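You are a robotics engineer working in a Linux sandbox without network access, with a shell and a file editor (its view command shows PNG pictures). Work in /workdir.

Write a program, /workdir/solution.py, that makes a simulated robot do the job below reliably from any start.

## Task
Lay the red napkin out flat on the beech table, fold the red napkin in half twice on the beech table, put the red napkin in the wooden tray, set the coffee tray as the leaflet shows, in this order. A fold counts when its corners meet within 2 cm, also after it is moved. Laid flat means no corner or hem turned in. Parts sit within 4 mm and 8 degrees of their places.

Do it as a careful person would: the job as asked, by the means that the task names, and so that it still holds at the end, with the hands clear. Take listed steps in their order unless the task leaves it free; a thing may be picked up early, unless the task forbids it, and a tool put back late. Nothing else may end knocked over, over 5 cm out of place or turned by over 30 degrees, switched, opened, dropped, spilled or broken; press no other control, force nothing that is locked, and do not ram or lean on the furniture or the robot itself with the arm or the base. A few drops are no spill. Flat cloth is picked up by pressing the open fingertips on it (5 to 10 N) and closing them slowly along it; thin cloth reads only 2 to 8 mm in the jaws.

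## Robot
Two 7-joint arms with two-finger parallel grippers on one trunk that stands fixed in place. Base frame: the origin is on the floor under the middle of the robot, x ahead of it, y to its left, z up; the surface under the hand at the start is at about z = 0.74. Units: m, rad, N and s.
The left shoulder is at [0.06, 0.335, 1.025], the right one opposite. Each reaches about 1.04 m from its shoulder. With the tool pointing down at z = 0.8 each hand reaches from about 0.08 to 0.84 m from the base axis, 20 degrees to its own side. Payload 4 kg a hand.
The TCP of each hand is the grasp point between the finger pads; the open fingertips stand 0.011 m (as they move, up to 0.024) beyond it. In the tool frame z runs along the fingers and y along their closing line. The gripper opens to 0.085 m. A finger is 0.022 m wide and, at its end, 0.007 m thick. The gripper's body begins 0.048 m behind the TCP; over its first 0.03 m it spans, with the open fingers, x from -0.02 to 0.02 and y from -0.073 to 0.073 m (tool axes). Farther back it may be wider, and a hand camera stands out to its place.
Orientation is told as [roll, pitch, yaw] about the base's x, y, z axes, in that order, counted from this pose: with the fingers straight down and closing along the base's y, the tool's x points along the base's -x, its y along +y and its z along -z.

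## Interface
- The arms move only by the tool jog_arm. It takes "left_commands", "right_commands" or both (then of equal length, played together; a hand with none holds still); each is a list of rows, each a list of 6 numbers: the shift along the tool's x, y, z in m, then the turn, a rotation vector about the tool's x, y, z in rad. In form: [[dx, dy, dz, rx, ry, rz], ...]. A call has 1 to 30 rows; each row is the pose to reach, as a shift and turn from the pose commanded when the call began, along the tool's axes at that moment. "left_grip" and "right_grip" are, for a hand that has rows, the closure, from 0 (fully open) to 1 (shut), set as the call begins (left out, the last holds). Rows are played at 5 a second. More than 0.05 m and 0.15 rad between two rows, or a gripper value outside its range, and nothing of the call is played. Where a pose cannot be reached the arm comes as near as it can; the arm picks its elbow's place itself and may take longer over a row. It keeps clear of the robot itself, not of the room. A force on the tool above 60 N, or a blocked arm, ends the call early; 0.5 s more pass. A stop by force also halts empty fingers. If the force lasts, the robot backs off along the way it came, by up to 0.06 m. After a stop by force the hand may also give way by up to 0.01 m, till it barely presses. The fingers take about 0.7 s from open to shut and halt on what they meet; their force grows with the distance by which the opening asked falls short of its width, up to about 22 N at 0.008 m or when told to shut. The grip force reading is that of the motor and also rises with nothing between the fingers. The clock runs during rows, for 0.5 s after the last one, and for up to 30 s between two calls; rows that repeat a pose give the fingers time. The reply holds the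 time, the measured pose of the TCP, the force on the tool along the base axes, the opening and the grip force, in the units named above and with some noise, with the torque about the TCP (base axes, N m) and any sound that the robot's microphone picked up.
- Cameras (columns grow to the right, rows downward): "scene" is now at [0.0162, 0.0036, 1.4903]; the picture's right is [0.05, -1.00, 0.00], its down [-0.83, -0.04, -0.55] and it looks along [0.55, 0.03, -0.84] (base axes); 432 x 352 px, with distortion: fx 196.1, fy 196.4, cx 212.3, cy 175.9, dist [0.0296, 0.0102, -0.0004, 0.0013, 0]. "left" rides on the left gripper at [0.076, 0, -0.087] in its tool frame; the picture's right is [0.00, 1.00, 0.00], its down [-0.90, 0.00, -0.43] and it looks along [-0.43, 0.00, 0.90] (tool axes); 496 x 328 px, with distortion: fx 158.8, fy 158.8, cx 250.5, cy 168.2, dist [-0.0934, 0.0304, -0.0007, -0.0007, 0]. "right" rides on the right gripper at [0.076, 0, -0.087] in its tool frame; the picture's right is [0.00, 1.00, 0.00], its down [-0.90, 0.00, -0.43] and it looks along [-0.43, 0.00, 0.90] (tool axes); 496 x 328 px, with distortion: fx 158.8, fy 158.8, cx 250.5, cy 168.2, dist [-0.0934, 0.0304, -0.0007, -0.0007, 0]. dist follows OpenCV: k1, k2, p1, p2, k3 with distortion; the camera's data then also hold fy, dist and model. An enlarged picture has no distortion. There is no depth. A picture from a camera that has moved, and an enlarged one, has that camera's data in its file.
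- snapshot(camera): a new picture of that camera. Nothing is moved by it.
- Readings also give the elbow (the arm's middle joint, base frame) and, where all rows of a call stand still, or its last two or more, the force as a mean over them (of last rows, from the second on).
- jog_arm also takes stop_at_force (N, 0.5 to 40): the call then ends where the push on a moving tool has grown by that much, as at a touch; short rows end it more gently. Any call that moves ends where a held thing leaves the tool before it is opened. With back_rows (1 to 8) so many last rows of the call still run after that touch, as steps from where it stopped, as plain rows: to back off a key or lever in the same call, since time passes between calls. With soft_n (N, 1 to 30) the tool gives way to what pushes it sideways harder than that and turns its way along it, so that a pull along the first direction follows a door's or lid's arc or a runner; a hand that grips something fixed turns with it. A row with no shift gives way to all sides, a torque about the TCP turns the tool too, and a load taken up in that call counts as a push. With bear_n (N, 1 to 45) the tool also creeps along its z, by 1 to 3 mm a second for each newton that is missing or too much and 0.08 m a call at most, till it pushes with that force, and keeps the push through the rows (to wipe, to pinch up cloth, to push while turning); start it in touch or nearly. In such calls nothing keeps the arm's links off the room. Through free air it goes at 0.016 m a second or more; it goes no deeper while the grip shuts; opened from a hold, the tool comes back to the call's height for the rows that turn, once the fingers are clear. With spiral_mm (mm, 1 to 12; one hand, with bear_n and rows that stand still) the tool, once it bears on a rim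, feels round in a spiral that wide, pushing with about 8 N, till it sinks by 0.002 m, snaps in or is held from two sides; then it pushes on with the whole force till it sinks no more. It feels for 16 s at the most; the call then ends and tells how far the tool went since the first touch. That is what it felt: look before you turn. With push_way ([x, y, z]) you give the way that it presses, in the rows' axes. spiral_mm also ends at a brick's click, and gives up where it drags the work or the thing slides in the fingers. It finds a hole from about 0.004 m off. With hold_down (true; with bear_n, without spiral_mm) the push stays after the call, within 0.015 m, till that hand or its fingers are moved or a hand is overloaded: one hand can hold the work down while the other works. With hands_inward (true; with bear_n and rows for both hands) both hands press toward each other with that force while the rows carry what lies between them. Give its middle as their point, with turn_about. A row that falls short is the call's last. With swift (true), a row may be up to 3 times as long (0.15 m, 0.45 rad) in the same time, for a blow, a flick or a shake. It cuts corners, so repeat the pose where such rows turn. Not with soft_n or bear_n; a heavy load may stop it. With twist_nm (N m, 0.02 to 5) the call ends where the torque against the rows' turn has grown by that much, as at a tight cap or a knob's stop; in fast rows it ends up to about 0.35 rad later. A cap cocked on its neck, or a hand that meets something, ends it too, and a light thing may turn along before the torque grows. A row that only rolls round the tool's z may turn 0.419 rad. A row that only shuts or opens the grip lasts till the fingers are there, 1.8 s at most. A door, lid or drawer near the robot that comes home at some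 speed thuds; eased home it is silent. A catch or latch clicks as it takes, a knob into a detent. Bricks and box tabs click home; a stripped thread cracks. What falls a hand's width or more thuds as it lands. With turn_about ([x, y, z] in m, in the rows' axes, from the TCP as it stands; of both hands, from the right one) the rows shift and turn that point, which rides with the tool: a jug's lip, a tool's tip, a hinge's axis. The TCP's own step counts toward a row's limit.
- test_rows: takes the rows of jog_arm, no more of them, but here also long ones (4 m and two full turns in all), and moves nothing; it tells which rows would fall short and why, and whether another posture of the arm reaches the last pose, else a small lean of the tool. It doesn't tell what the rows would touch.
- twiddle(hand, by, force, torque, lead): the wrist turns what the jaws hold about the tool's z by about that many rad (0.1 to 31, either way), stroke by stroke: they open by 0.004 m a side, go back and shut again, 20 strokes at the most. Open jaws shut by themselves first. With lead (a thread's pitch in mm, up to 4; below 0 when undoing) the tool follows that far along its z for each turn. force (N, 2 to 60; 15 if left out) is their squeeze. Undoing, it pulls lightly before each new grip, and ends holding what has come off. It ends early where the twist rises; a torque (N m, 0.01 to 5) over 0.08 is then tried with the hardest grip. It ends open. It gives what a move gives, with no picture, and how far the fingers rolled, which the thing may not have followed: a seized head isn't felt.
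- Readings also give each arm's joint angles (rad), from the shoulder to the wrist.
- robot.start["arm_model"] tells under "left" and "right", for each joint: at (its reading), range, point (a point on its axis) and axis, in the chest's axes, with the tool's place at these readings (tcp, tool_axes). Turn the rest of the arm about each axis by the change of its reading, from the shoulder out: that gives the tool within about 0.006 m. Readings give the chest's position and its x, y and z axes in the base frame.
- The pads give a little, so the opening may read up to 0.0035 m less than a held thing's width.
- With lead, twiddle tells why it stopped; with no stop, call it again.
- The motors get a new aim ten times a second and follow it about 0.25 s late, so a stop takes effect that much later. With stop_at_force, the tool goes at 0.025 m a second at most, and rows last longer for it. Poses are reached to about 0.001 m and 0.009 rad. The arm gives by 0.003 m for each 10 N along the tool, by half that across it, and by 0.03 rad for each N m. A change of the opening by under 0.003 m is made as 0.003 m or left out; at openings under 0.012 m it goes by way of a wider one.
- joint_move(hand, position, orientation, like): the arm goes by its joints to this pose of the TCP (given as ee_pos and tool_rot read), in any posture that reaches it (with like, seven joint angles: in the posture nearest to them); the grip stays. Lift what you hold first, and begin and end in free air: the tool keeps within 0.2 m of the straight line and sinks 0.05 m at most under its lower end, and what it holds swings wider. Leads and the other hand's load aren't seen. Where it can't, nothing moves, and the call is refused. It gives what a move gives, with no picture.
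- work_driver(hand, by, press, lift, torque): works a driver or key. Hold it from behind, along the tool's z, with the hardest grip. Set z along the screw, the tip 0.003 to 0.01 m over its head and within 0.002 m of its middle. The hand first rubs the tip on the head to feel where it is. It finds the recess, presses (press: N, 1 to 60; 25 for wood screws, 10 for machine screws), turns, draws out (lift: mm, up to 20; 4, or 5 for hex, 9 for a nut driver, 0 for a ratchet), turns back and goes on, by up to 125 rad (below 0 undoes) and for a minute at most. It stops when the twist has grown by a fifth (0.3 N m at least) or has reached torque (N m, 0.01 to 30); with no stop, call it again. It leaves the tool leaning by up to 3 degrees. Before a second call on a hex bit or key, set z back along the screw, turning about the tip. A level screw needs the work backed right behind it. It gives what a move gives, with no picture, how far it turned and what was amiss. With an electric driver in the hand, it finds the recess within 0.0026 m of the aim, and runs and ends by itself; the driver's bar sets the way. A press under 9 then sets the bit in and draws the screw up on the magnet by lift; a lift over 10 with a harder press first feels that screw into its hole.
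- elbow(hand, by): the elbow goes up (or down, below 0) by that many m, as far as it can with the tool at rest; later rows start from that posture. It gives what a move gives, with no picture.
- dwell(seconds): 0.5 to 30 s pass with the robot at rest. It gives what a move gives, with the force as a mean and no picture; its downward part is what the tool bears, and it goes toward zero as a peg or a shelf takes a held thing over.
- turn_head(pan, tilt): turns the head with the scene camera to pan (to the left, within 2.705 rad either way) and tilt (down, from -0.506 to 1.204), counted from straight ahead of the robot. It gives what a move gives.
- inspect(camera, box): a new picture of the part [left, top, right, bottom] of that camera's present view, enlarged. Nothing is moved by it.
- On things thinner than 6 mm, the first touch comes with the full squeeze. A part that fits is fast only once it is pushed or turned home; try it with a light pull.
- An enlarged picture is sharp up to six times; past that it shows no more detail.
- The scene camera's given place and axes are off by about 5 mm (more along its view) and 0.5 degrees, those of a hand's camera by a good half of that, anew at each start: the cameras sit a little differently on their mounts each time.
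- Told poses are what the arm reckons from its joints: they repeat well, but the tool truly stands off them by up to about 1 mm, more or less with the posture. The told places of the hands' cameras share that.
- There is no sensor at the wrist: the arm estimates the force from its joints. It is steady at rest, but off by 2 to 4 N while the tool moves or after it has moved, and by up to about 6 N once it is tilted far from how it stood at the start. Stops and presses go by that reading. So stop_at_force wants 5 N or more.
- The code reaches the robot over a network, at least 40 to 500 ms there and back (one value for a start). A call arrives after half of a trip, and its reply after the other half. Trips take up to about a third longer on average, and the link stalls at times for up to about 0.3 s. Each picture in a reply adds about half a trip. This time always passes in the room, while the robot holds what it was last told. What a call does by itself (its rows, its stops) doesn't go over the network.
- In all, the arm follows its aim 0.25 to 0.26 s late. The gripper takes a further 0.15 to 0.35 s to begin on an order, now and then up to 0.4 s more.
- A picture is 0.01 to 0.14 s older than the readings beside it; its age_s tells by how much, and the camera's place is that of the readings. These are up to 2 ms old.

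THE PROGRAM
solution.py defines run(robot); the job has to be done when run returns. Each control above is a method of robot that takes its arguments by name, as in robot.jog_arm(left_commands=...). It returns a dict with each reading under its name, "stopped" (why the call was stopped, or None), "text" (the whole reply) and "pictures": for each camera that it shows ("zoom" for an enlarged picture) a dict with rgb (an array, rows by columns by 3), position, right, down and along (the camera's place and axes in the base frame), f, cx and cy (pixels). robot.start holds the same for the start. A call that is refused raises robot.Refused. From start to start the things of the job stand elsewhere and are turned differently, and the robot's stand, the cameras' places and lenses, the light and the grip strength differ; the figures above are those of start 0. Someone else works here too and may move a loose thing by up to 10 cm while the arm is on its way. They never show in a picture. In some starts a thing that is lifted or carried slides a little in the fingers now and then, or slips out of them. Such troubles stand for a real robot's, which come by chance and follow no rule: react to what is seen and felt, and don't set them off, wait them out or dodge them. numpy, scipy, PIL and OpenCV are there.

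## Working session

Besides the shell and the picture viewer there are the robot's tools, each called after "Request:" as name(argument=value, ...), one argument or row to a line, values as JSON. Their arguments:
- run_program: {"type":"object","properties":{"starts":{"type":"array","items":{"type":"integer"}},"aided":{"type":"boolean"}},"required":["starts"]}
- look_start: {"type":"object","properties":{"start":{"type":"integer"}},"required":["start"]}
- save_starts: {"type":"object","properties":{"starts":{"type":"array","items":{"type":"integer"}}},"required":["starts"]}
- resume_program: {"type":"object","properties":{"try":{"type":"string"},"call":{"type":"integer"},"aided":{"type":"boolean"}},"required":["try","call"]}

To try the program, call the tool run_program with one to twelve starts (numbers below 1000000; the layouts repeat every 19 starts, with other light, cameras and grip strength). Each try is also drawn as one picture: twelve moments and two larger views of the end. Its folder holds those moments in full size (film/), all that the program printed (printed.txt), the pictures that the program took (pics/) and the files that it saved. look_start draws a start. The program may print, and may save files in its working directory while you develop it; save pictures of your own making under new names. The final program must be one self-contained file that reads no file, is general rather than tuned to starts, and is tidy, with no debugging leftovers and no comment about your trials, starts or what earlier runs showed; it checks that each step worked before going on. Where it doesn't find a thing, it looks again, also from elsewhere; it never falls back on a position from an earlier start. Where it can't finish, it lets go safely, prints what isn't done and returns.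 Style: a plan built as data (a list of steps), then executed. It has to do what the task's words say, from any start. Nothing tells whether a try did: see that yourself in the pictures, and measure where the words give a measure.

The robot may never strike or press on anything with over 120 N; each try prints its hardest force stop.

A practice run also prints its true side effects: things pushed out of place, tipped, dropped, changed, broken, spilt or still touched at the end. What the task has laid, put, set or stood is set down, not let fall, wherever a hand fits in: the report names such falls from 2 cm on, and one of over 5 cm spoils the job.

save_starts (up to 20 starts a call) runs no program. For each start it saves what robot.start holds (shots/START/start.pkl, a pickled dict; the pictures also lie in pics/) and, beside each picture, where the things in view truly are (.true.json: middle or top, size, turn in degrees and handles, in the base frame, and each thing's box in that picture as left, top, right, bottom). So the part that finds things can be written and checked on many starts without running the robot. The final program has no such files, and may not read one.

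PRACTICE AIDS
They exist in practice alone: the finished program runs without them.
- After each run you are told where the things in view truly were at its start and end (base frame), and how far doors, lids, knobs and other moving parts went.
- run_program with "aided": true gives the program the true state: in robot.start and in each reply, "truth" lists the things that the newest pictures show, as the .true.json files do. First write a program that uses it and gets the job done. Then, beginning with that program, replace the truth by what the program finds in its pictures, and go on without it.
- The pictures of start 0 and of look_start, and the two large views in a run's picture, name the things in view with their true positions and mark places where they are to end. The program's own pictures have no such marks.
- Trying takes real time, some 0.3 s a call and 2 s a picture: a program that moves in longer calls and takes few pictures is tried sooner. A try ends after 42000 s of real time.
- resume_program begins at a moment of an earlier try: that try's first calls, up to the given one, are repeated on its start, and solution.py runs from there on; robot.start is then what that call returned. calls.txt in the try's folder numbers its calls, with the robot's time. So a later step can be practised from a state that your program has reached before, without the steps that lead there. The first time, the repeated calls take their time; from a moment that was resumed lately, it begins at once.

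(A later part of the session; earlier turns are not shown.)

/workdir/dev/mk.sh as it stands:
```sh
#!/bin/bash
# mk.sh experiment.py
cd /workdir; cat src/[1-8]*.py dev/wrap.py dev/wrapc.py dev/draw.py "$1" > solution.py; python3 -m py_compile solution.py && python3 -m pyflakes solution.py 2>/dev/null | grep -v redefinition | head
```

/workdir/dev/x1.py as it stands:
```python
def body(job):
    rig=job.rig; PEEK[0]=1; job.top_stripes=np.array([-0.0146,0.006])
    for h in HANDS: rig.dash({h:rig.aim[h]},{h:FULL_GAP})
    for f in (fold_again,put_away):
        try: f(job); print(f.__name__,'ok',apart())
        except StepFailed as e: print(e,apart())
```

```bash
cd /workdir; cat src/30_clothvis.py src/35_job.py src/40_handling.py
```

```text
# ---------------------------------------------------------------- seeing the napkin

NAPKIN = 0.295
CHECK_PERIOD = 0.03425
STRIPE_WIDTH = 0.0145
FIRST_STRIPE = (0.006, 0.020)   # from a hem to the middle of its first red stripe: two hems of each kind


def stripes(distance, first):
    off = np.abs(wrap(distance - first, CHECK_PERIOD))
    return np.clip((STRIPE_WIDTH / 2 - off) / 0.004 + 0.5, 0, 1)


def gingham(across, along):
    """Redness of the check pattern where these two stripe profiles cross."""
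    return (0.17 * np.add.outer(across, along) + 0.34 * np.outer(across, along)).astype(np.float32)


def cloth_tones(view):
    """The redness that shows the checks, and the tint that tells wood from cloth."""
    return (1 - np.exp(-view.red)).astype(np.float32), np.clip(view.yellow - 0.2 * view.red, -0.4, 0.8).astype(np.float32)


class Corner:
    """A true corner of the napkin, lying open on the table."""

    def __init__(self, xy, legs, kinds, score, index):
        self.xy, self.legs, self.score, self.index = xy, legs, score, index
        self.parity = sum(kinds) % 2    # neighbouring corners differ in this


class Cloth:
    """The napkin's outline in a top view, with the hems and corners that its pattern confirms."""

    def __init__(self, view, allowed):
        self.view = view
        usable = view.seen & allowed
        self.redness, tint = cloth_tones(view)
        wood = (tint > np.percentile(tint[usable], 90) - 0.13) & usable
        wood_tint, wood_red = np.median(tint[wood]), np.median(view.red[wood])
        bright = view.rgb[..., 0] > 0.3 * np.median(view.rgb[..., 0][wood])
        checks = (view.red > wood_red + 0.4) & (tint < wood_tint - 0.1) & bright & usable
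        whites = ndimage.maximum_filter(checks, 25) & (view.red < wood_red) & bright
        white_tint = np.percentile(tint[whites], 25) if whites.any() else -1.0
        paler = np.clip(0.55 * (wood_tint - white_tint), 0.05, 0.125)
        mask = (tint < wood_tint - paler) & (view.red > wood_red - 0.55) & bright & usable
        mask = ndimage.binary_opening(mask | checks, np.ones((3, 3)))
        labels, count = ndimage.label(mask)
        votes = np.bincount(labels[checks], minlength=count + 1)
        votes[0] = 0
        self.found = votes.max() * view.step ** 2 > 4e-5
        if not self.found:
            return
        self.mask = ndimage.binary_fill_holes(labels == votes.argmax())
        self.area = self.mask.sum() * view.step ** 2
        self.middle = view.xy[self.mask].mean(axis=0)
        self._trace_outline(usable)
        self.hem = self._hem_scores() > 0.72
        self.corners = self._find_corners()

    def _trace_outline(self, usable):
        """Outline points 1 mm apart, counterclockwise, with their inward normals."""
        contours = cv2.findContours(self.mask.astype(np.uint8), cv2.RETR_EXTERNAL, cv2.CHAIN_APPROX_NONE)[0]
        points = self.view.place(max(contours, key=len)[:, 0])
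        points = ndimage.gaussian_filter1d(points, 1.0, axis=0, mode="wrap")
        if cv2.contourArea(points.astype(np.float32), True) < 0:
            points = points[::-1]
        points = np.vstack([points, points[:1]])
        run = np.concatenate([[0], np.cumsum(length(np.diff(points, axis=0)))])
        even = np.arange(0, run[-1], 0.001)
        self.outline = np.stack([np.interp(even, run, points[:, k]) for k in (0, 1)], axis=1)
        tangent = ndimage.gaussian_filter1d(self.outline, 6, axis=0, order=1, mode="wrap")
        self.normal = turned(tangent / length(tangent)[:, None], np.pi / 2)
        self.cut = self.view.at(ndimage.binary_erosion(usable, iterations=3), self.outline) < 0.5

    def _hem_scores(self):
        """For each outline point, how well the pattern beside it fits a hem rather than a fold."""
        depth, along = np.arange(2, 31) * 0.001, np.arange(-18, 19) * 0.001
        strip = self.view.at(self.redness, self.outline[:, None] + self.normal[:, None] * depth[:, None])
        strip = np.pad(strip, ((18, 18), (0, 0)), mode="wrap")
        scores = [cv2.matchTemplate(strip, gingham(stripes(along, phase), stripes(depth, first)),
                                    cv2.TM_CCOEFF_NORMED)[:, 0]
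                  for first in FIRST_STRIPE for phase in np.arange(16) * CHECK_PERIOD / 16]
        return np.where(self.cut, 0, np.max(scores, axis=0))

    def _find_corners(self):
        outline, count = self.outline, len(self.outline)
        ahead, behind = np.roll(outline, -15, axis=0) - outline, np.roll(outline, 15, axis=0) - outline
        angle = (np.arctan2(behind[:, 1], behind[:, 0]) - np.arctan2(ahead[:, 1], ahead[:, 0])) % (2 * np.pi)
        sharpest = (angle == ndimage.minimum_filter1d(angle, 21, mode="wrap")) & (angle < 2.2) & ~self.cut
        depth = np.arange(2, 36) * 0.001
        corners = []
        for index in np.flatnonzero(sharpest):
            legs = []
            for sense in (1, -1):
                points = outline[(index + sense * np.arange(4, 28)) % count]
                axis = np.linalg.svd(points - points.mean(axis=0), full_matrices=False)[2][0]
                legs.append((points.mean(axis=0), axis * np.sign(axis @ (points[-1] - points[0]))))
            (a, u), (b, v) = legs
            if abs(u @ v) > 0.55:
                continue
            xy = a + u * np.linalg.solve(np.column_stack([u, -v]), b - a)[0]
            if length(xy - outline[index]) > 0.006:
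                continue
            patch = self.view.at(self.redness, xy + depth[:, None, None] * u + depth[None, :, None] * v)
            score, kinds = max(
                (correlation(patch, gingham(stripes(depth, FIRST_STRIPE[i]), stripes(depth, FIRST_STRIPE[j]))), (i, j))
                for i in (0, 1) for j in (0, 1))
            if score > 0.72:
                corners.append(Corner(xy, (u, v), kinds, score, index))
        return corners

    def hem_runs(self):
        """Stretches of the outline that are one hem, as (first index, number of points)."""
        count = len(self.outline)
        hem = ndimage.minimum_filter1d(ndimage.maximum_filter1d(self.hem, 25, mode="wrap"), 25, mode="wrap")
        for corner in self.corners:
            hem[(corner.index + np.arange(-30, 31)) % count] = True
        bend = np.sum(np.roll(self.normal, 9, axis=0) * np.roll(self.normal, -9, axis=0), axis=1)
        for corner in self.corners:
            bend[(corner.index + np.arange(-22, 23)) % count] = 1
        hem &= bend > 0.8
        hem[[corner.index for corner in self.corners]] = False
        starts = np.flatnonzero(hem & ~np.roll(hem, 1))
        return [(int(first), int(np.argmin(np.roll(hem, -first)))) for first in starts]

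    def weave_at(self, xy):
        """The heading of the checks about these places, to within a quarter turn."""
        down, right = np.gradient(cv2.GaussianBlur(self.redness, (0, 0), 1.5))
        slope = down + 1j * right
        votes = slope ** 4 / (np.abs(slope) ** 2 + 1e-9) * ndimage.binary_erosion(self.mask, iterations=4)
        real, imaginary = (self.view.at(cv2.GaussianBlur(part, (0, 0), 12), xy) for part in (votes.real, votes.imag))
        return np.arctan2(imaginary, real) / 4

    def quadrangle(self):
        """The outline's four outermost points: far left, near left, near right and far right."""
        yaw = wrap(np.radians(cv2.minAreaRect((1000 * self.outline).astype(np.float32))[2]), np.pi / 2)
        return self.outline[np.argmax(self.outline @ unit(yaw + np.pi / 4 + np.pi / 2 * np.arange(4)), axis=0)]

    def frame(self):
        """Where the lines through the outline's four sides meet: the corners, as they would be if none were turned in."""
        ends = np.roll(self.quadrangle(), -1, axis=0)
        lines = []
        for first, last in zip(self.quadrangle(), ends):
            along, aside = turned(self.outline - first, -heading(last - first)).T
            on_side = (np.abs(along / length(last - first) - 0.5) < 0.42) & (np.abs(aside) < 0.04)
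            if on_side.sum() < 10:
                return self.quadrangle()
            vx, vy, x, y = cv2.fitLine((1000 * self.outline[on_side]).astype(np.float32), cv2.DIST_L1, 0, 0.01, 0.01).ravel()
            lines.append((-vy, vx, (vx * y - vy * x) / 1000))
        pairs = np.stack([lines, np.roll(lines, 1, axis=0)], axis=1).astype(float)
        return np.array([np.linalg.lstsq(pair[:, :2], pair[:, 2], rcond=None)[0] for pair in pairs])

    def sides(self):
        """The lengths of the frame's left, near, right and far sides."""
        corners = self.frame()
        return length(np.roll(corners, -1, axis=0) - corners)

    def bulge(self):
        """How far the outline strays from the frame."""
        polygon = (1000 * self.frame()).astype(np.float32)
        return max(abs(cv2.pointPolygonTest(polygon, point, True)) for point in (1000 * self.outline[::4]).tolist()) / 1000

    def blunted(self):
        """By how much the outline falls short of each corner of the frame."""
        corners = self.frame()
        outward = corners - corners.mean(axis=0)
        outward /= length(outward)[:, None]
        return np.sum(corners * outward, axis=1) - (self.outline @ outward.T).max(axis=0)

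    def edge_towards(self, xy, way):
        """Where a line from this place in this direction leaves the cloth."""
        ahead, aside = turned(self.outline - xy, -heading(way)).T
        return xy + way * ahead[np.abs(aside) < max(0.01, 2 * np.abs(aside).min())].max()

    def shift_to(self, view, xy):
        """How far the part about this place lies elsewhere in another top view, and how alike the two are."""
        patch = xy - np.moveaxis(np.mgrid[-40:41, -40:41], 0, -1) * view.step
        likeness = sum(weight * cv2.matchTemplate(theirs, self.view.at(ours, patch), cv2.TM_CCOEFF_NORMED)
                       for weight, ours, theirs in zip((0.3, 0.7), cloth_tones(self.view), cloth_tones(view)))
        shifts = view.xy[40:-40, 40:-40] - xy
        best = np.unravel_index(np.argmax(likeness - 2 * (length(shifts) > CHECK_PERIOD / 2)), likeness.shape)
        return shifts[best], float(likeness[best])

    def first_stripe(self, edge, inward, depth):
        """How far in from this point the red stripes begin, to within a period, going by the checks at this depth."""
        steps = np.linspace(-CHECK_PERIOD, CHECK_PERIOD, 64, endpoint=False)
        patch = edge + (depth + steps)[:, None, None] * inward + 0.5 * steps[:, None] * turned(inward, np.pi / 2)
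        wave = self.view.at(self.redness, patch).mean(axis=1) @ np.exp(2j * np.pi * (depth + steps) / CHECK_PERIOD)
        return float(np.angle(wave)) * CHECK_PERIOD / (2 * np.pi)

    def corner_stripes(self, number):
        """How far from this corner of the frame the red stripes begin, along each of its two sides."""
        corner, after, _, before = np.roll(self.frame(), -number, axis=0)
        legs = direction(after - corner), direction(before - corner)
        return np.array([self.first_stripe(corner + 0.04 * across, along, 0.04) for along, across in (legs, legs[::-1])])


# ---------------------------------------------------------------- getting ready, and the wooden tray

PARKED = {"left": pose((0.42, 0.40), 1.03, np.pi / 2), "right": pose((0.42, -0.42), 1.03, -np.pi / 2)}
RIM_MIDDLE = 0.1165      # from the wooden tray's centre
STRIP_WIDTH = 0.50       # the free strip wanted for spreading the napkin


def way_to_park(hand, tool):
    """Up first, and apart from the other hand before turning."""
    lifted = pose(tool[:2], max(tool[2], 0.90), tool[5])
    return [lifted, pose(0.65 * tool[:2] + 0.35 * PARKED[hand][:2], max(tool[2], 0.96), tool[5]), PARKED[hand]]


class Job:
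    """The robot and what it knows of the table."""

    def __init__(self, robot):
        self.rig = Rig(robot)
        self.room = None
        self.tray_shift = np.zeros(2)    # how far the robot itself has slid the wooden tray
        self.misses = 0                  # pinches in a row that did not get the napkin
        self.top_stripes = None          # where the stripes begin at the corner that the folds bring to the top
        self.chance = np.random.default_rng(0)
        self.parts = {}
        self.parts_set = []

    def park(self, hands=HANDS):
        """Raise these hands and take them to the sides, out of the scene camera's view and of each other's way."""
        rig = self.rig
        for _ in range(3):
            away = [hand for hand in hands if length(rig.aim[hand][:3] - PARKED[hand][:3]) > 0.03]
            if away:
                rig.dash({hand: way_to_park(hand, rig.aim[hand]) for hand in away})
            astray = [hand for hand in away if rig.wound_up(hand) or length(rig.aim[hand] - PARKED[hand]) > 0.1]
            if all([rig.repose(hand, shifted(PARKED[hand], 0.02)) for hand in astray]):
                return

    def strip_middle(self):
        """The y at which the napkin is laid out."""
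        right, left = self.room.free_sides()
        return float(np.clip(0.0, right + 0.21, max(left - 0.21, right + 0.21)))


def survey(job):
    """Bring the arms into their usual posture and find the things on the table."""
    rig = job.rig
    for hand in HANDS:
        if rig.wound_up(hand) or rig.reply[hand + "_joint angles"][6] < 0.9:
            rig.repose(hand, pose((0.45, 0.27 * SIDE[hand]), 1.05, 0.0))
    rig.level_head()
    rig.dash({"left": pose((0.42, 0.40), 1.08, np.pi / 2), "right": pose((0.42, -0.45), 1.08, -np.pi / 2)})
    for hand in HANDS:
        rig.gauge_by_fingers(hand)
    scene = rig.snapshot("scene")
    job.room = room = Room(scene)
    from_afar = room.things["wooden tray"]
    near = look_at_wooden_tray(job)
    offset = near.centre - from_afar.centre
    if length(offset) < 0.035:
        room.things["wooden tray"] = from_afar
        room.shift(offset)
        rig.camera_error["scene"][:3] = scene.axes @ at_height(offset, 0.0)
    room.things["wooden tray"] = near


def look_at_wooden_tray(job):
    for height in (1.06, 1.11):
        job.rig.dash({"left": pose(job.room.things["wooden tray"].centre + (0, 0.06), height, np.pi / 2)})
        if job.room.find_again("wooden tray", job.rig.snapshot("left")):
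            return job.room.things["wooden tray"]
    raise StepFailed("the wooden tray is not to be seen")


def slide_wooden_tray(job, shift):
    """Take the tray by the middle of its left rim and slide it, till it has been slid by this much in all."""
    rig, room = job.rig, job.room
    for _ in range(6):
        tray = room.things["wooden tray"]
        if length(shift - job.tray_shift) < 0.012:
            return
        outward = np.pi / 2 + wrap(tray.yaw, np.pi / 2)
        grip = pose(tray.centre + RIM_MIDDLE * unit(outward), 0.780, outward + np.pi / 2)
        rig.dash({"left": shifted(grip, 0.25)}, {"left": 0.045})
        if not room.find_again("wooden tray", rig.snapshot("left")):
            look_at_wooden_tray(job)
        if length(room.things["wooden tray"].centre - tray.centre) > 0.012:
            continue
        rig.move({"left": shifted(grip, 0.03)}, rest=1)
        if rig.move({"left": grip}, speed=0.025, stop_at_force=8):
            rig.stay(["left"], gap=0.0)
            if 0.002 < rig.gap("left") < 0.02:
                rig.move({"left": shifted(grip, xy=shift - job.tray_shift)}, speed=0.15, rest=1)
                way = rig.aim["left"][:2] - grip[:2]
                job.tray_shift += way
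                room.things["wooden tray"] = Box(tray.centre + way, tray.yaw, tray.size)
            rig.stay(["left"], gap=0.04)
        rig.move({"left": shifted(rig.aim["left"], 0.08)}, go_on=True)
        look_at_wooden_tray(job)
    raise StepFailed("the wooden tray would not slide")


def make_room(job):
    """Slide the wooden tray aside, as far as spreading the napkin needs."""
    room = job.room
    right, left = room.free_sides()
    way = min(STRIP_WIDTH - (left - right), room.left - 0.01 - room.things["wooden tray"].corners()[:, 1].max())
    if way > 0.03:
        slide_wooden_tray(job, job.tray_shift + (0, way))


def return_wooden_tray(job):
    slide_wooden_tray(job, np.zeros(2))


# ---------------------------------------------------------------- handling the napkin

SHUT_TIP = fingertip(0.0)
TRAY_FLOOR_Z = 0.745
HELD_GAP = 0.001         # the jaws read less than this when they are empty
RIDGE_INSET = 0.016      # from a hem to a pinch whose ridge runs away from that hem
RIDGE_OFFSET = 0.0255    # from a hem to a pinch whose ridge runs along that hem

# Discs that cover a hand seen from above: how far ahead of the TCP, how far aside, and the radius.
HAND_DISCS = np.array([(0, 0, 0.055), (-0.075, 0, 0.035), (0, 0.05, 0.022), (0, -0.05, 0.022)])


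class Pinch:
    """A place to take the napkin by, and the heading of the ridge that the jaws raise there."""

    def __init__(self, spot, ridge, opening, lean=(0.0, 0.0)):
        self.spot, self.ridge, self.opening, self.lean = spot, ridge, opening, lean

    def tool(self, hand, height):
        """The pose with the open fingertips this high over the place."""
        z = TABLE_Z + height + fingertip(self.opening) - SHUT_TIP
        return within_reach(hand, fingertips_at(self.spot, z, self.ridge, self.lean))


def fingertips_at(xy, z, yaw, lean=(0.0, 0.0)):
    """The pose that brings the shut fingertips here, with the hand leaning over by this vector of angles."""
    ahead, aside = turned(lean, -yaw)
    tool = pose(xy, z, yaw, ahead, -aside)
    tool[:3] -= SHUT_TIP * axes_of(tool)[:, 2]
    return tool


def within_reach(hand, tool):
    """The pose, leaned about its fingertips if the arm's reach asks for it."""
    leaned = leaned_into_reach(hand, tool)
    leaned[:3] += SHUT_TIP * (axes_of(tool)[:, 2] - axes_of(leaned)[:, 2])
    leaned[2] += 0.011 * abs(leaned[4] - tool[4])
    return leaned


def hand_discs(tool):
    return tool[:2] + turned(HAND_DISCS[:, :2], tool[5])


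def awkwardness(room, hand, tool):
    """How ill a pose near the table suits an arm, and how near it comes to the leaflet."""
    x, y = hand_discs(tool).T
    return (3 * (not yaw_allowed(hand, tool)) + 60 * beyond_reach(hand, tool) + abs(tool[4])
            + 60 * max((x + HAND_DISCS[:, 2] - room.back(y)).max() - 0.015, 0))


def crowding(first, second):
    """By how much the two hands or their wrists would overlap."""
    radii = HAND_DISCS[:, 2]
    overlap = radii[:, None] + radii - length(hand_discs(first)[:, None] - hand_discs(second))
    return max(overlap.max(), 0.125 - length(wrist_of(first) - wrist_of(second)), 0)


def level_corners(low, high):
    return at_height([low, high, (low[0], high[1]), (high[0], low[1])], TABLE_Z)


def see_cloth(job, picture, low, high, in_tray=False):
    """What a picture shows of the napkin, either on the bare table or inside the wooden tray."""
    room, view = job.room, TopView(picture, low, high, z=(TRAY_FLOOR_Z if in_tray else TABLE_Z) + 0.002)
    if in_tray:
        return Cloth(view, room.things["wooden tray"].outside_by(view.xy) < -0.008)
    allowed = room.on_table(view.xy, 0.002) & (room.clearance(view.xy) > 0.004)
    return Cloth(view, allowed & (view.xy[..., 0] < room.back(view.xy[..., 1]) - 0.006))


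def look_into_tray(job):
    tray = look_at_wooden_tray(job)
    picture = job.rig.enlarge("left", at_height(tray.corners(), TRAY_FLOOR_Z))
    return see_cloth(job, picture, tray.centre - 0.2, tray.centre + 0.2, in_tray=True)


def look_at_napkin(job):
    """The napkin as it lies between the trays, else anywhere on the table, else in the wooden tray."""
    room = job.room
    job.park()
    right, left = room.free_sides()
    for margin in (0.02, 0.3):
        low = (room.front - 0.01, right - margin)
        high = (max(room.back(right), room.back(left)), left + margin)
        cloth = see_cloth(job, job.rig.enlarge("scene", level_corners(low, high)), low, high)
        if cloth.found and cloth.area > 0.005:
            return cloth
    cloth = look_into_tray(job)
    if not cloth.found:
        raise StepFailed("the napkin is not to be seen")
    return cloth


def follow(job, waypoints, **options):
    """Lead the hands through these sets of poses, also if the cloth leaves one of them on the way."""
    return job.rig.move({hand: [tools[hand] for tools in waypoints] for hand in waypoints[0]}, go_on=True, **options)


def holding(job, hands):
    return [hand for hand in hands if job.rig.gap(hand) > HELD_GAP]


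def approach(job, cloth, pinches):
    """Hover over the pinches and correct them by the hands' own cameras. Tells whether the napkin is still there."""
    rig = job.rig
    hover = {hand: pinch.tool(hand, 0.105) for hand, pinch in pinches.items()}
    rig.dash({hand: [pose(0.7 * rig.aim[hand][:2] + 0.3 * tool[:2], 0.97, tool[5]), shifted(tool, 0.03), tool]
              for hand, tool in hover.items()}, {hand: pinch.opening for hand, pinch in pinches.items()})
    for hand, pinch in pinches.items():
        if length(rig.aim[hand][:3] - hover[hand][:3]) > 0.01:
            return False
        shift, likeness = cloth.shift_to(TopView(rig.snapshot(hand), pinch.spot - 0.07, pinch.spot + 0.07), pinch.spot)
        if likeness > 0.52:
            pinch.spot = pinch.spot + shift
        elif job.misses < 2:
            return False
    return True


def slack_for(pinches):
    """How far each hand goes toward the other before closing, so that the jaws need not stretch the cloth."""
    if len(pinches) == 1:
        return dict.fromkeys(pinches, np.zeros(2))
    line = direction(pinches["left"].spot - pinches["right"].spot)
    return {hand: -SIDE[hand] * line * pinch.opening / 2 * abs(line @ unit(pinch.ridge + np.pi / 2))
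            for hand, pinch in pinches.items()}


def press_and_close(job, pinches, force):
    rig, slack = job.rig, slack_for(pinches)
    rig.move({hand: pinch.tool(hand, 0.005) for hand, pinch in pinches.items()}, speed=0.14)
    rig.move({hand: [rig.aim[hand]] * 3 + [shifted(rig.aim[hand], xy=slack[hand])] for hand in pinches},
             speed=0.04, bear_n=force)
    rig.stay(pinches, gap=0.0, rows=4, bear_n=force)


def take(job, cloth, pinches, force=7):
    """Pinch the napkin at these places. Tells whether every hand holds it; if not, none is left on it."""
    if approach(job, cloth, pinches):
        press_and_close(job, pinches, force)
        if len(holding(job, pinches)) == len(pinches):
            job.misses = 0
            return True
        let_go(job, {hand: pinch.opening for hand, pinch in pinches.items()},
               {hand: -slack for hand, slack in slack_for(pinches).items()})
    job.misses += 1
    return False


def let_go(job, openings, sweeps):
    """Open the fingers while they rest on the cloth and sweep it, which smooths the pinched ridge out again."""
    rig = job.rig
    rig.stay(openings, rows=2, bear_n=4)
    rig.move({hand: shifted(rig.aim[hand], xy=sweeps[hand]) for hand in openings}, openings,
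             speed=0.04, rest=2, go_on=True, bear_n=4)
    rig.move({hand: shifted(rig.aim[hand], 0.06) for hand in openings}, speed=0.15, go_on=True)
```

```bash
cd /workdir; cat src/42_flatten.py src/90_plan.py dev/w1.py
```

```text
# ---------------------------------------------------------------- laying the napkin flat

HANG_Z = 1.075           # of the fingertips, with the napkin hanging clear of the table
TUCK = 0.010             # an outline that falls this far short of a corner has that corner turned in
SPREADS = 30


class Hold(Pinch):
    """A pinch on the outline, with the way from there into the cloth, the hems it lies on and the corner it is."""

    def __init__(self, spot, ridge, opening, inward, worth, hems=(), corner=None):
        super().__init__(spot, ridge, opening)
        self.inward, self.worth, self.hems, self.corner = direction(inward), worth, set(hems) - {-1}, corner

    def with_yaw(self, yaw):
        hold = copy.copy(self)
        hold.ridge = yaw
        return hold


def corner_holds(corner, wider, hems=()):
    return [Hold(corner.xy + RIDGE_INSET * along + (RIDGE_OFFSET + wider / 2) * across, heading(along), 0.04 + wider,
                 along + across, 2 * corner.score - 0.7, hems, corner) for along, across in (corner.legs, corner.legs[::-1])]


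def holds_on(job, cloth):
    """The places at which the napkin can be taken. Each miss makes the jaws open wider."""
    room, outline, normal, count = job.room, cloth.outline, cloth.normal, len(cloth.outline)
    wider = 0.008 * min(job.misses, 2)
    hem_at = np.full(count, -1)
    for number, (first, size) in enumerate(cloth.hem_runs()):
        hem_at[(first + np.arange(size)) % count] = number if size > 30 else -1
    holds = [hold for corner in cloth.corners
             for hold in corner_holds(corner, wider, hem_at[[corner.index - 5, (corner.index + 5) % count]])]
    inward = np.roll(outline, 22, axis=0) + np.roll(outline, -22, axis=0) - 2 * outline
    sharpness = np.sum(inward * normal, axis=1) / 0.044
    tips = (sharpness == ndimage.maximum_filter1d(sharpness, 25, mode="wrap")) & (sharpness > 0.4)
    inward = inward * (sharpness > 0)[:, None] + 0.01 * normal
    spots = outline + 0.025 * inward / length(inward)[:, None]
    weave = cloth.weave_at(spots)
    for i in np.flatnonzero((tips | (np.arange(count) % 14 == 0)) & ~cloth.cut):
        if any(length(corner.xy - outline[i]) < 0.04 for corner in cloth.corners):
            continue
        if hem_at[i] >= 0 and sharpness[i] < 0.2:
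            holds.append(Hold(outline[i] + RIDGE_INSET * normal[i], heading(normal[i]), 0.05 + wider, normal[i], 0.45,
                              [hem_at[i]]))
        else:
            holds += [Hold(spots[i], weave[i] + quarter, 0.05 + wider, inward[i], 0.7 * sharpness[i] * tips[i])
                      for quarter in (0, np.pi / 2)]

    def free(hold):
        fingers = hold.spot + np.outer((1, -1), unit(hold.ridge + np.pi / 2)) * (hold.opening / 2 + 0.004)
        off_rim = np.abs(room.things["wooden tray"].outside_by(fingers) + 0.005).min() > 0.02
        return (room.on_table(fingers, 0.008).all() and room.clearance(fingers, but="wooden tray").min() > 0.02
                and off_rim and cloth.view.at(cloth.mask, hold.spot) > 0.5)

    return [hold for hold in holds if free(hold)]


def neighbouring_corners(first, second):
    return bool(first.corner and second.corner and first.corner.parity != second.corner.parity
                and min(first.corner.score, second.corner.score) > 0.77 and length(first.spot - second.spot) < 0.30)


def promise(first, second, last_hem):
    """How well the napkin is likely to open when it hangs from these two holds."""
    line = first.spot - second.spot
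    span, worth = length(line), first.worth + second.worth
    if span < 0.15:
        return -np.inf
    worth += sum(0.4 * abs(unit(hold.ridge) @ line) / span for hold in (first, second) if hold.corner)
    if last_hem is not None and max(abs(hold.spot[0] - last_hem) for hold in (first, second)) < 0.065:
        worth -= 3
    if neighbouring_corners(first, second):
        return worth + 3
    if first.hems & second.hems:
        return worth + 0.2 + 7 * span
    return worth - 8 * max(span - 0.24, 0) - 2 * bool(first.corner and second.corner)


class Spread:
    """One go at spreading the napkin: lift it, pull it taut between the hands, and draw it over the table.

    The hands lay it forward (way 1) or backward (way -1), whichever leaves the held hem leading, unless it is
    to be turned over.
    """

    def __init__(self, job, holds, turn_over=False):
        self.job, self.y, self.turn_over = job, job.strip_middle(), turn_over
        room = job.room
        far = min(room.back(self.y + 0.17), room.back(self.y - 0.17))
        self.turn, self.way, self.span, self.widest, self.by_hem = 0.0, 1, 0.0, 0.0, False
        if len(holds) == 2:
            left, right = holds["left"], holds["right"]
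            line = left.spot - right.spot
            self.turn = wrap(np.pi / 2 - heading(line))
            self.span = length(line) - sum(length(slack) for slack in slack_for(holds).values())
            self.widest = min(0.35, 2 * min(abs(side - self.y) for side in room.free_sides()) - 0.13)
            self.by_hem = neighbouring_corners(left, right) or bool(left.hems & right.hems)
            if self.by_hem and not turn_over and turned(left.inward + right.inward, self.turn)[0] > 0:
                self.way = -1
            if neighbouring_corners(left, right):
                self.widest = NAPKIN - sum(RIDGE_INSET if abs(unit(hold.ridge) @ direction(line)) > 0.707
                                           else RIDGE_OFFSET + hold.opening / 2 for hold in (left, right))
        self.end = min(far - 0.09, room.front + 0.29) if self.way > 0 else room.front + 0.07
        self.start = room.front + 0.03 if self.way > 0 else min(self.end + 0.33, far - 0.015)
        choices = [self._wrist_choices(hand, hold) for hand, hold in holds.items()]
        self.cost, best = min(((self._cost(choice), choice) for choice in itertools.product(*choices)),
                              key=lambda option: option[0])
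        self.holds = {hand: hold for hand, (_, hold, _) in zip(holds, best)}
        self.last_yaws = {hand: yaw for hand, (_, _, yaw) in zip(holds, best)}

    def _wrist_choices(self, hand, hold):
        """The best ways to turn a wrist: what each costs, the hold with its yaw, and the yaw at the end."""
        room, choices = self.job.room, []
        middle = middle_yaw(hand, hold.spot)
        nearest = middle + wrap(hold.ridge - middle, np.pi)
        for yaw in (nearest, nearest - np.sign(nearest - middle) * np.pi):
            first = awkwardness(room, hand, hold.with_yaw(yaw).tool(hand, 0.0))
            below = np.floor((yaw + self.turn) / (np.pi / 2))
            for last_yaw in np.pi / 2 * (below + np.arange(*((0, 2) if self.span else (-1, 3)))):
                last = fingertips_at((self.end, self.y + SIDE[hand] * self.span / 2), TABLE_Z, last_yaw)
                twist = abs(last_yaw - yaw - self.turn) * (1.5 if self.by_hem else 0.25)
                trailing = self.way * turned(hold.inward, last_yaw - yaw)[0] * (-1 if self.turn_over else 1)
                cost = first + awkwardness(room, hand, within_reach(hand, last)) + twist + 0.8 * max(trailing, 0)
                choices.append((cost + 0.02 * abs(SIDE[hand] * yaw - 1.6), hold.with_yaw(yaw), last_yaw))
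        return choices

    def _cost(self, choice):
        cost = sum(part[0] for part in choice)
        if len(choice) == 1:
            return cost
        holds = {hand: hold for hand, (_, hold, _) in zip(HANDS, choice)}
        slack = slack_for(holds)
        down = [shifted(hold.tool(hand, 0.0), xy=slack[hand]) for hand, hold in holds.items()]
        pairs = [down, [shifted(tool, xy=0.2 * (PARKED[hand][:2] - tool[:2])) for hand, tool in zip(HANDS, down)],
                 [pose((0, SIDE[hand] * self.span / 2), 1, yaw) for hand, (_, _, yaw) in zip(HANDS, choice)]]
        return (cost + 100 * max(crowding(*pair) for pair in pairs) + 4 * max(abs(self.turn) - 1.65, 0)
                + 0.08 * abs(self.turn) + 0.3 * (self.way < 0))

    def _poses(self, hands, middle, z, span, part=1.0):
        """The hands about this middle, with this part of their turn done."""
        line = unit(np.pi / 2 - (1 - part) * self.turn)
        yaws = {hand: (1 - part) * self.holds[hand].ridge + part * self.last_yaws[hand] for hand in hands}
        return {hand: within_reach(hand, fingertips_at(middle + SIDE[hand] * line * span / 2, z, yaws[hand]))
                for hand in hands}

    def _tips(self, hands):
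        rig = self.job.rig
        tips = np.array([(rig.aim[hand][:3] + SHUT_TIP * axes_of(rig.aim[hand])[:, 2])[:2] for hand in hands])
        return tips.mean(axis=0), length(tips[0] - tips[-1])

    def run(self, cloth):
        """Tells whether all the hands held the napkin to the end."""
        job, rig = self.job, self.job.rig
        if not take(job, cloth, self.holds):
            return False
        hands = list(self.holds)
        taken, span = self._tips(hands)
        above = np.array([self.start, self.y])
        follow(job, [self._poses(hands, taken + part * (above - taken), z, span, part)
                     for part, z in ((0, 0.80), (0.25, 0.90), (0.5, 0.98), (0.75, 1.04), (1, HANG_Z))])
        if len(holding(job, hands)) == 2 and self.widest > span + 0.004:
            taut = not rig.move(self._poses(hands, above, HANG_Z, self.widest), stop_at_force=5)
            span = self._tips(hands)[1] - 0.01 * taut
        held = holding(job, hands)
        if len(held) == 1 < len(hands):
            job.park(set(hands) - set(held))
            span = 0.0
        if held:
            self._lay(held, span)
        return held == hands

    def _lay(self, hands, span):
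        """Lay the napkin down behind the hands: drawn over the table's front edge, or lowered toward the robot."""
        front, start, end, way = self.job.room.front, self.start, self.end, self.way
        if way > 0:
            path = [(front - 0.025, 1.035), (front - 0.025, 0.915), (front + 0.11, 0.80)]
        else:
            path = [(start + part * (end - start), z) for part, z in ((0, 1.035), (0.2, 0.985), (0.5, 0.90), (0.8, 0.815))]
        path += [(end + 0.008 * way, 0.772), (end, TABLE_Z + 0.004)]
        follow(self.job, [self._poses(hands, np.array([x, self.y]), z, span) for x, z in path], speed=0.18)
        sweeps = {}
        for hand in hands:
            outward, across = np.array([way, SIDE[hand] * (span > 0)]), unit(self.last_yaws[hand] + np.pi / 2)
            sweeps[hand] = outward * (0.015, 0.004) + across * (across @ outward) * self.holds[hand].opening / 2
        let_go(self.job, {hand: self.holds[hand].opening + 0.004 for hand in hands}, sweeps)


def plan_spread(job, cloth, last_hem, one_handed):
    """The most promising way to lift the napkin that also suits the arms."""
    holds = holds_on(job, cloth)
    if not holds:
        raise StepFailed("no part of the napkin lies free")
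    for hold in holds:
        hold.worth += job.chance.normal(0, 0.06 + 0.15 * job.misses)
    pairs = [(promise(*pair, last_hem), pair) for pair in itertools.combinations(holds, 2) if not one_handed]
    best, best_value = None, -1.0
    for value, pair in sorted(pairs, key=lambda option: -option[0])[:80]:
        for left, right in (pair, pair[::-1]):
            if value > best_value and left.spot[1] > right.spot[1] - 0.06:
                spread = Spread(job, {"left": left, "right": right})
                if value - spread.cost > best_value and spread.cost < 2:
                    best, best_value = spread, value - spread.cost
    if best:
        return best
    singles = sorted(holds, key=lambda hold: -hold.worth - 4 * length(hold.spot - cloth.middle))[:6]
    spreads = [(hold, Spread(job, {hand: hold})) for hold in singles for hand in HANDS]
    return min(spreads, key=lambda option: option[1].cost + 0.1 * singles.index(option[0]))[1]


def plan_turning_over(job, cloth):
    """A lay that turns the napkin over, so that its most blunted corner comes to lie near, with the tuck on top."""
    frame = cloth.frame()
    legs = [[direction(frame[(k + step) % 4] - frame[k]) for step in (1, -1)] for k in range(4)]
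    holds = [corner_holds(Corner(frame[k], legs[k], (k, 0), 1.0, 0), 0.0) for k in range(4)]
    spreads = [Spread(job, {"left": left, "right": right}, turn_over=True)
               for k in range(4) if np.argmax(cloth.blunted()) not in (k, (k + 1) % 4)
               for left, right in itertools.product(holds[k], holds[(k + 1) % 4]) if left.spot[1] > right.spot[1] - 0.06]
    return min(spreads, key=lambda spread: spread.cost)


def stroke_corners(job, cloth, pairs, stretch):
    """Run the shut fingertips out over these pairs of corners, which turns them back out, and then pull them apart."""
    rig, frame = job.rig, cloth.frame()
    for pair in pairs:
        corners = dict(zip(HANDS, frame[list(pair)]))
        outward = {hand: direction(corner - frame.mean(axis=0)) for hand, corner in corners.items()}
        ends = {hand: Pinch(corners[hand] - 0.014 * outward[hand], SIDE[hand] * np.pi / 2, 0.0) for hand in HANDS}
        if not approach(job, cloth, ends):
            job.misses += 1
            return
        job.misses = 0
        first, last = ({hand: shifted(end.tool(hand, 0.004), xy=-back * outward[hand]) for hand, end in ends.items()}
                       for back in (0.041, 0.0))
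        follow(job, [{hand: shifted(tool, 0.025) for hand, tool in first.items()}])
        follow(job, [first, last], speed=0.06)
        if stretch:
            pull = np.clip((NAPKIN * np.sqrt(2) - length(corners["left"] - corners["right"])) / 2, 0, 0.015) + 0.004
            rig.move({hand: [last[hand]] * 3 + [shifted(last[hand], xy=pull * outward[hand])] for hand in HANDS},
                     speed=0.04, rest=1, bear_n=5)
        rig.move({hand: shifted(rig.aim[hand], 0.08) for hand in HANDS}, speed=0.15)


def is_whole_square(cloth, slack):
    """Whether the outline is the whole napkin, with no hem turned in."""
    return (cloth.area > (0.965 - 3 * slack) * NAPKIN ** 2 and cloth.sides().min() > 0.282 - slack
            and cloth.bulge() < 0.012 + slack / 2 and cloth.hem.mean() > 0.8 - 2 * slack)


def flatten(job):
    """Spread the napkin again and again, each time by the best places that show, and smooth it, till it lies flat."""
    areas, last_hem, smoothed, eased = [], None, 0, 0.0
    for _ in range(SPREADS):
        cloth = look_at_napkin(job)
        if smoothed and is_whole_square(cloth, eased) and cloth.blunted().max() < TUCK:
            return
        if smoothed < 2 and is_whole_square(cloth, 0.012 if smoothed else 0.03):
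            stroke_corners(job, cloth, [(0, 2), (1, 3)], stretch=True)
            smoothed, eased = smoothed + 1, min(eased + 0.002, 0.008)
            continue
        if smoothed and is_whole_square(cloth, 0.02) and cloth.blunted().max() > TUCK:
            spread = plan_turning_over(job, cloth)
        else:
            areas += [cloth.area] * (not job.misses)
            stuck = len(areas) > 3 and max(areas[-3:]) < 0.58 * NAPKIN ** 2
            spread = plan_spread(job, cloth, last_hem, one_handed=stuck or job.misses > 3)
        if len(spread.holds) == 1:
            areas.clear()
        if spread.run(cloth):
            last_hem = spread.end if spread.by_hem else None
            if spread.turn_over:
                stroke_corners(job, look_at_napkin(job), [(1, 2)], stretch=False)
        smoothed = 0
    raise StepFailed("the napkin would not lie flat")


# ---------------------------------------------------------------- the plan

FRESH_STARTS = 5         # how often the napkin is laid flat anew after a fold has come out wrong

# For each step: what it is to do, the function that does and checks it, its arguments, and the step to go back to.
Step = collections.namedtuple("Step", "aim action arguments go_back_to", defaults=((), None))
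LAY_FLAT = Step("lay the napkin out flat", flatten)
RETURN_TRAY = Step("slide the wooden tray back to its place", return_wooden_tray)
PLAN = [
    Step("find the things on the table", survey),
    Step("make room for the napkin", make_room),
    LAY_FLAT,
    Step("fold the napkin in half", fold_once, go_back_to=LAY_FLAT),
    Step("fold the napkin in half again", fold_again, go_back_to=LAY_FLAT),
    Step("put the napkin in the wooden tray", put_away, go_back_to=LAY_FLAT),
    RETURN_TRAY,
    Step("find the rings on the coffee tray", gauge_camera),
    Step("stand the saucer on its ring", set_part, ["saucer"]),
    Step("stand the cup on the saucer, handle to the right", set_part, ["cup"]),
    Step("stand the tumbler on its ring", set_part, ["tumbler"]),
    Step("stand the sweet dish on its ring", set_part, ["dish"]),
    Step("put the lid on the dish", set_part, ["lid"]),
    Step("stand the bottle on its ring, label to the front", set_part, ["bottle"]),
    Step("take the hands clear", Job.park),
]


def let_go_safely(job):
    """Lower whatever a hand still holds till it rests, open that hand, and take both hands clear."""
    rig = job.rig
    for hand in holding(job, HANDS):
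        if rig.reply[hand + "_grasp_force"] > 5:
            rig.move({hand: shifted(rig.aim[hand], TABLE_Z + 0.03 - rig.aim[hand][2])}, speed=0.025, stop_at_force=6)
            rig.stay([hand], gap=rig.gap(hand) + 0.02)
    job.park()


def work_through(job, plan):
    """Do the steps in turn. Returns those that are not done."""
    index, fresh_starts = 0, 0
    while index < len(plan):
        step = plan[index]
        try:
            step.action(job, *step.arguments)
            print(f"{job.rig.reply['time']:.0f} s, done: {step.aim}")
            index += 1
        except (StepFailed, job.rig.robot.Refused) as trouble:
            print(f"{job.rig.reply['time']:.0f} s, could not {step.aim}: {trouble}")
            let_go_safely(job)
            if step.go_back_to is None or fresh_starts == FRESH_STARTS:
                break
            index, fresh_starts = plan.index(step.go_back_to), fresh_starts + 1
    return plan[index:]


def run(robot):
    job = Job(robot)
    not_done = work_through(job, PLAN)
    if RETURN_TRAY in not_done[1:] and job.tray_shift.any() and not work_through(job, [RETURN_TRAY, PLAN[-1]]):
        not_done.remove(RETURN_TRAY)
    if not_done:
        print("Not done: " + "; ".join(step.aim for step in not_done))


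import builtins as _b
_SHORT={'find the things on the table':'survey','make room for the napkin':'room','lay the napkin out flat':'flat','fold the napkin in half':'fold1','fold the napkin in half again':'fold2','put the napkin in the wooden tray':'tray','slide the wooden tray back to its place':'back'}
def print(*a,**k):
    s=' '.join(map(str,a)); log('PRINT',s)
    m=re.match(r'(\d+) s, done: (.*)',s)
    if m:
        w=_SHORT.get(m[2]); n=TRUTH.get('red napkin')
        if w=='flat': LIMIT[0]=max(LIMIT[0],int(m[1])+130); _b.print('flat',m[1],n and n['lies_open'],end='; ')
        elif w=='fold1': _b.print(w,n and apart()[:2],end='; ')
        elif w in('fold2','tray'): _b.print(w,m[1],n and apart()[-1],end='; ')
        elif m[2].startswith('take the hands'): _b.print('end',m[1],end='; ')
    else:
        if 'could not' in s: LIMIT[0]=FLAT_LIMIT
        _b.print(s,**{'end':'; ',**k})
FLAT_LIMIT=400
def run(robot):
    job=Job(Spy(robot)); log('START',_time.time()); LIMIT[0]=FLAT_LIMIT
    cut=PLAN.index(RETURN_TRAY)
    try:
        work_through(job,PLAN[:cut])
    except TimeUp: print('time up')
    except Exception: log(_tb.format_exc()); print(_tb.format_exc()[-300:])
    log('MID',_time.time(),job.rig.reply['time'])
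    try:
        job.park(); work_through(job,PLAN[cut:])
        stand_over(job,job.room.things['coffee tray'].centre,0.98); job.rig.snapshot('right'); verdict(); job.park()
    except Exception: log(_tb.format_exc()); print(_tb.format_exc()[-300:])
    log('END',_time.time())
```

```bash
cd /workdir; cat dev/x0.py dev/x1.py > /tmp/x.py; dev/mk.sh /tmp/x.py
```

```text
(no output)
```

Request:
resume_program(
  try="017_start33",
  call=85,
  aided=true,
)

```text
start 33: the program ran to its end; ended at 223 s after 52 calls; force stops 0; side effects: guest basket was pushed out of place; picture: runs/034_start33/film.png
truly, at the start (base frame, m): red napkin middle [0.363, -0.114, 0.758], its own corners [[0.373, -0.104, 0.741], [0.487, -0.116, 0.742], [0.338, -0.164, 0.773], [0.219, -0.091, 0.741]], 27% lying open; beech table top [0.6, -0.07, 0.74], turned -90.0 degrees; wooden tray inside top [0.376, 0.291, 0.745], turned -103.0 degrees; copper coffee tray middle [0.303, -0.367, 0.745], turned -84.0 degrees; coffee saucer middle [0.543, -0.323, 0.754], turned -75.0 degrees; small water tumbler middle [0.443, -0.32, 0.78], turned -75.0 degrees; brass sweet dish middle [0.468, -0.398, 0.757], turned -75.0 degrees; lemon cologne bottle middle [0.502, -0.451, 0.784], turned -75.0 degrees; guest cup middle [0.618, -0.442, 0.772], turned -17.0 degrees; domed dish lid middle [0.498, -0.513, 0.767], turned -75.0 degrees; crockery tray middle [0.526, -0.402, 0.744], turned -75.0 degrees; coffee tray leaflet middle [0.737, -0.135, 0.873], turned -81.0 degrees; wooden tray middle [0.376, 0.291, 0.754], turned -103.0 degrees
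truly, at the end (base frame, m): red napkin middle [0.378, 0.394, 0.749], its own corners [[0.296, 0.341, 0.747], [0.294, 0.343, 0.748], [0.298, 0.339, 0.749], [0.302, 0.341, 0.757]], 26% lying open; beech table top [0.6, -0.07, 0.74], turned -90.0 degrees; wooden tray inside top [0.375, 0.388, 0.745], turned -103.0 degrees; copper coffee tray middle [0.303, -0.367, 0.745], turned -84.0 degrees; coffee saucer middle [0.543, -0.323, 0.754], turned -75.0 degrees; small water tumbler middle [0.443, -0.32, 0.78], turned -75.0 degrees; brass sweet dish middle [0.468, -0.398, 0.757], turned -75.0 degrees; lemon cologne bottle middle [0.502, -0.451, 0.784], turned -75.0 degrees; guest cup middle [0.618, -0.442, 0.772], turned -17.0 degrees; domed dish lid middle [0.498, -0.513, 0.767], turned -75.0 degrees; crockery tray middle [0.526, -0.402, 0.744], turned -75.0 degrees; wooden tray middle [0.375, 0.388, 0.754], turned -103.0 degrees
rel25 [[285, -153, 1], [285, -155, 4], [291, -158, 7], [292, -149, 16]] gaps 0.0 50.5 9
fold_again ok [2, 6, 7, 9, 15, 16]
put_away ok [2, 2, 4, 5, 6, 8]
```

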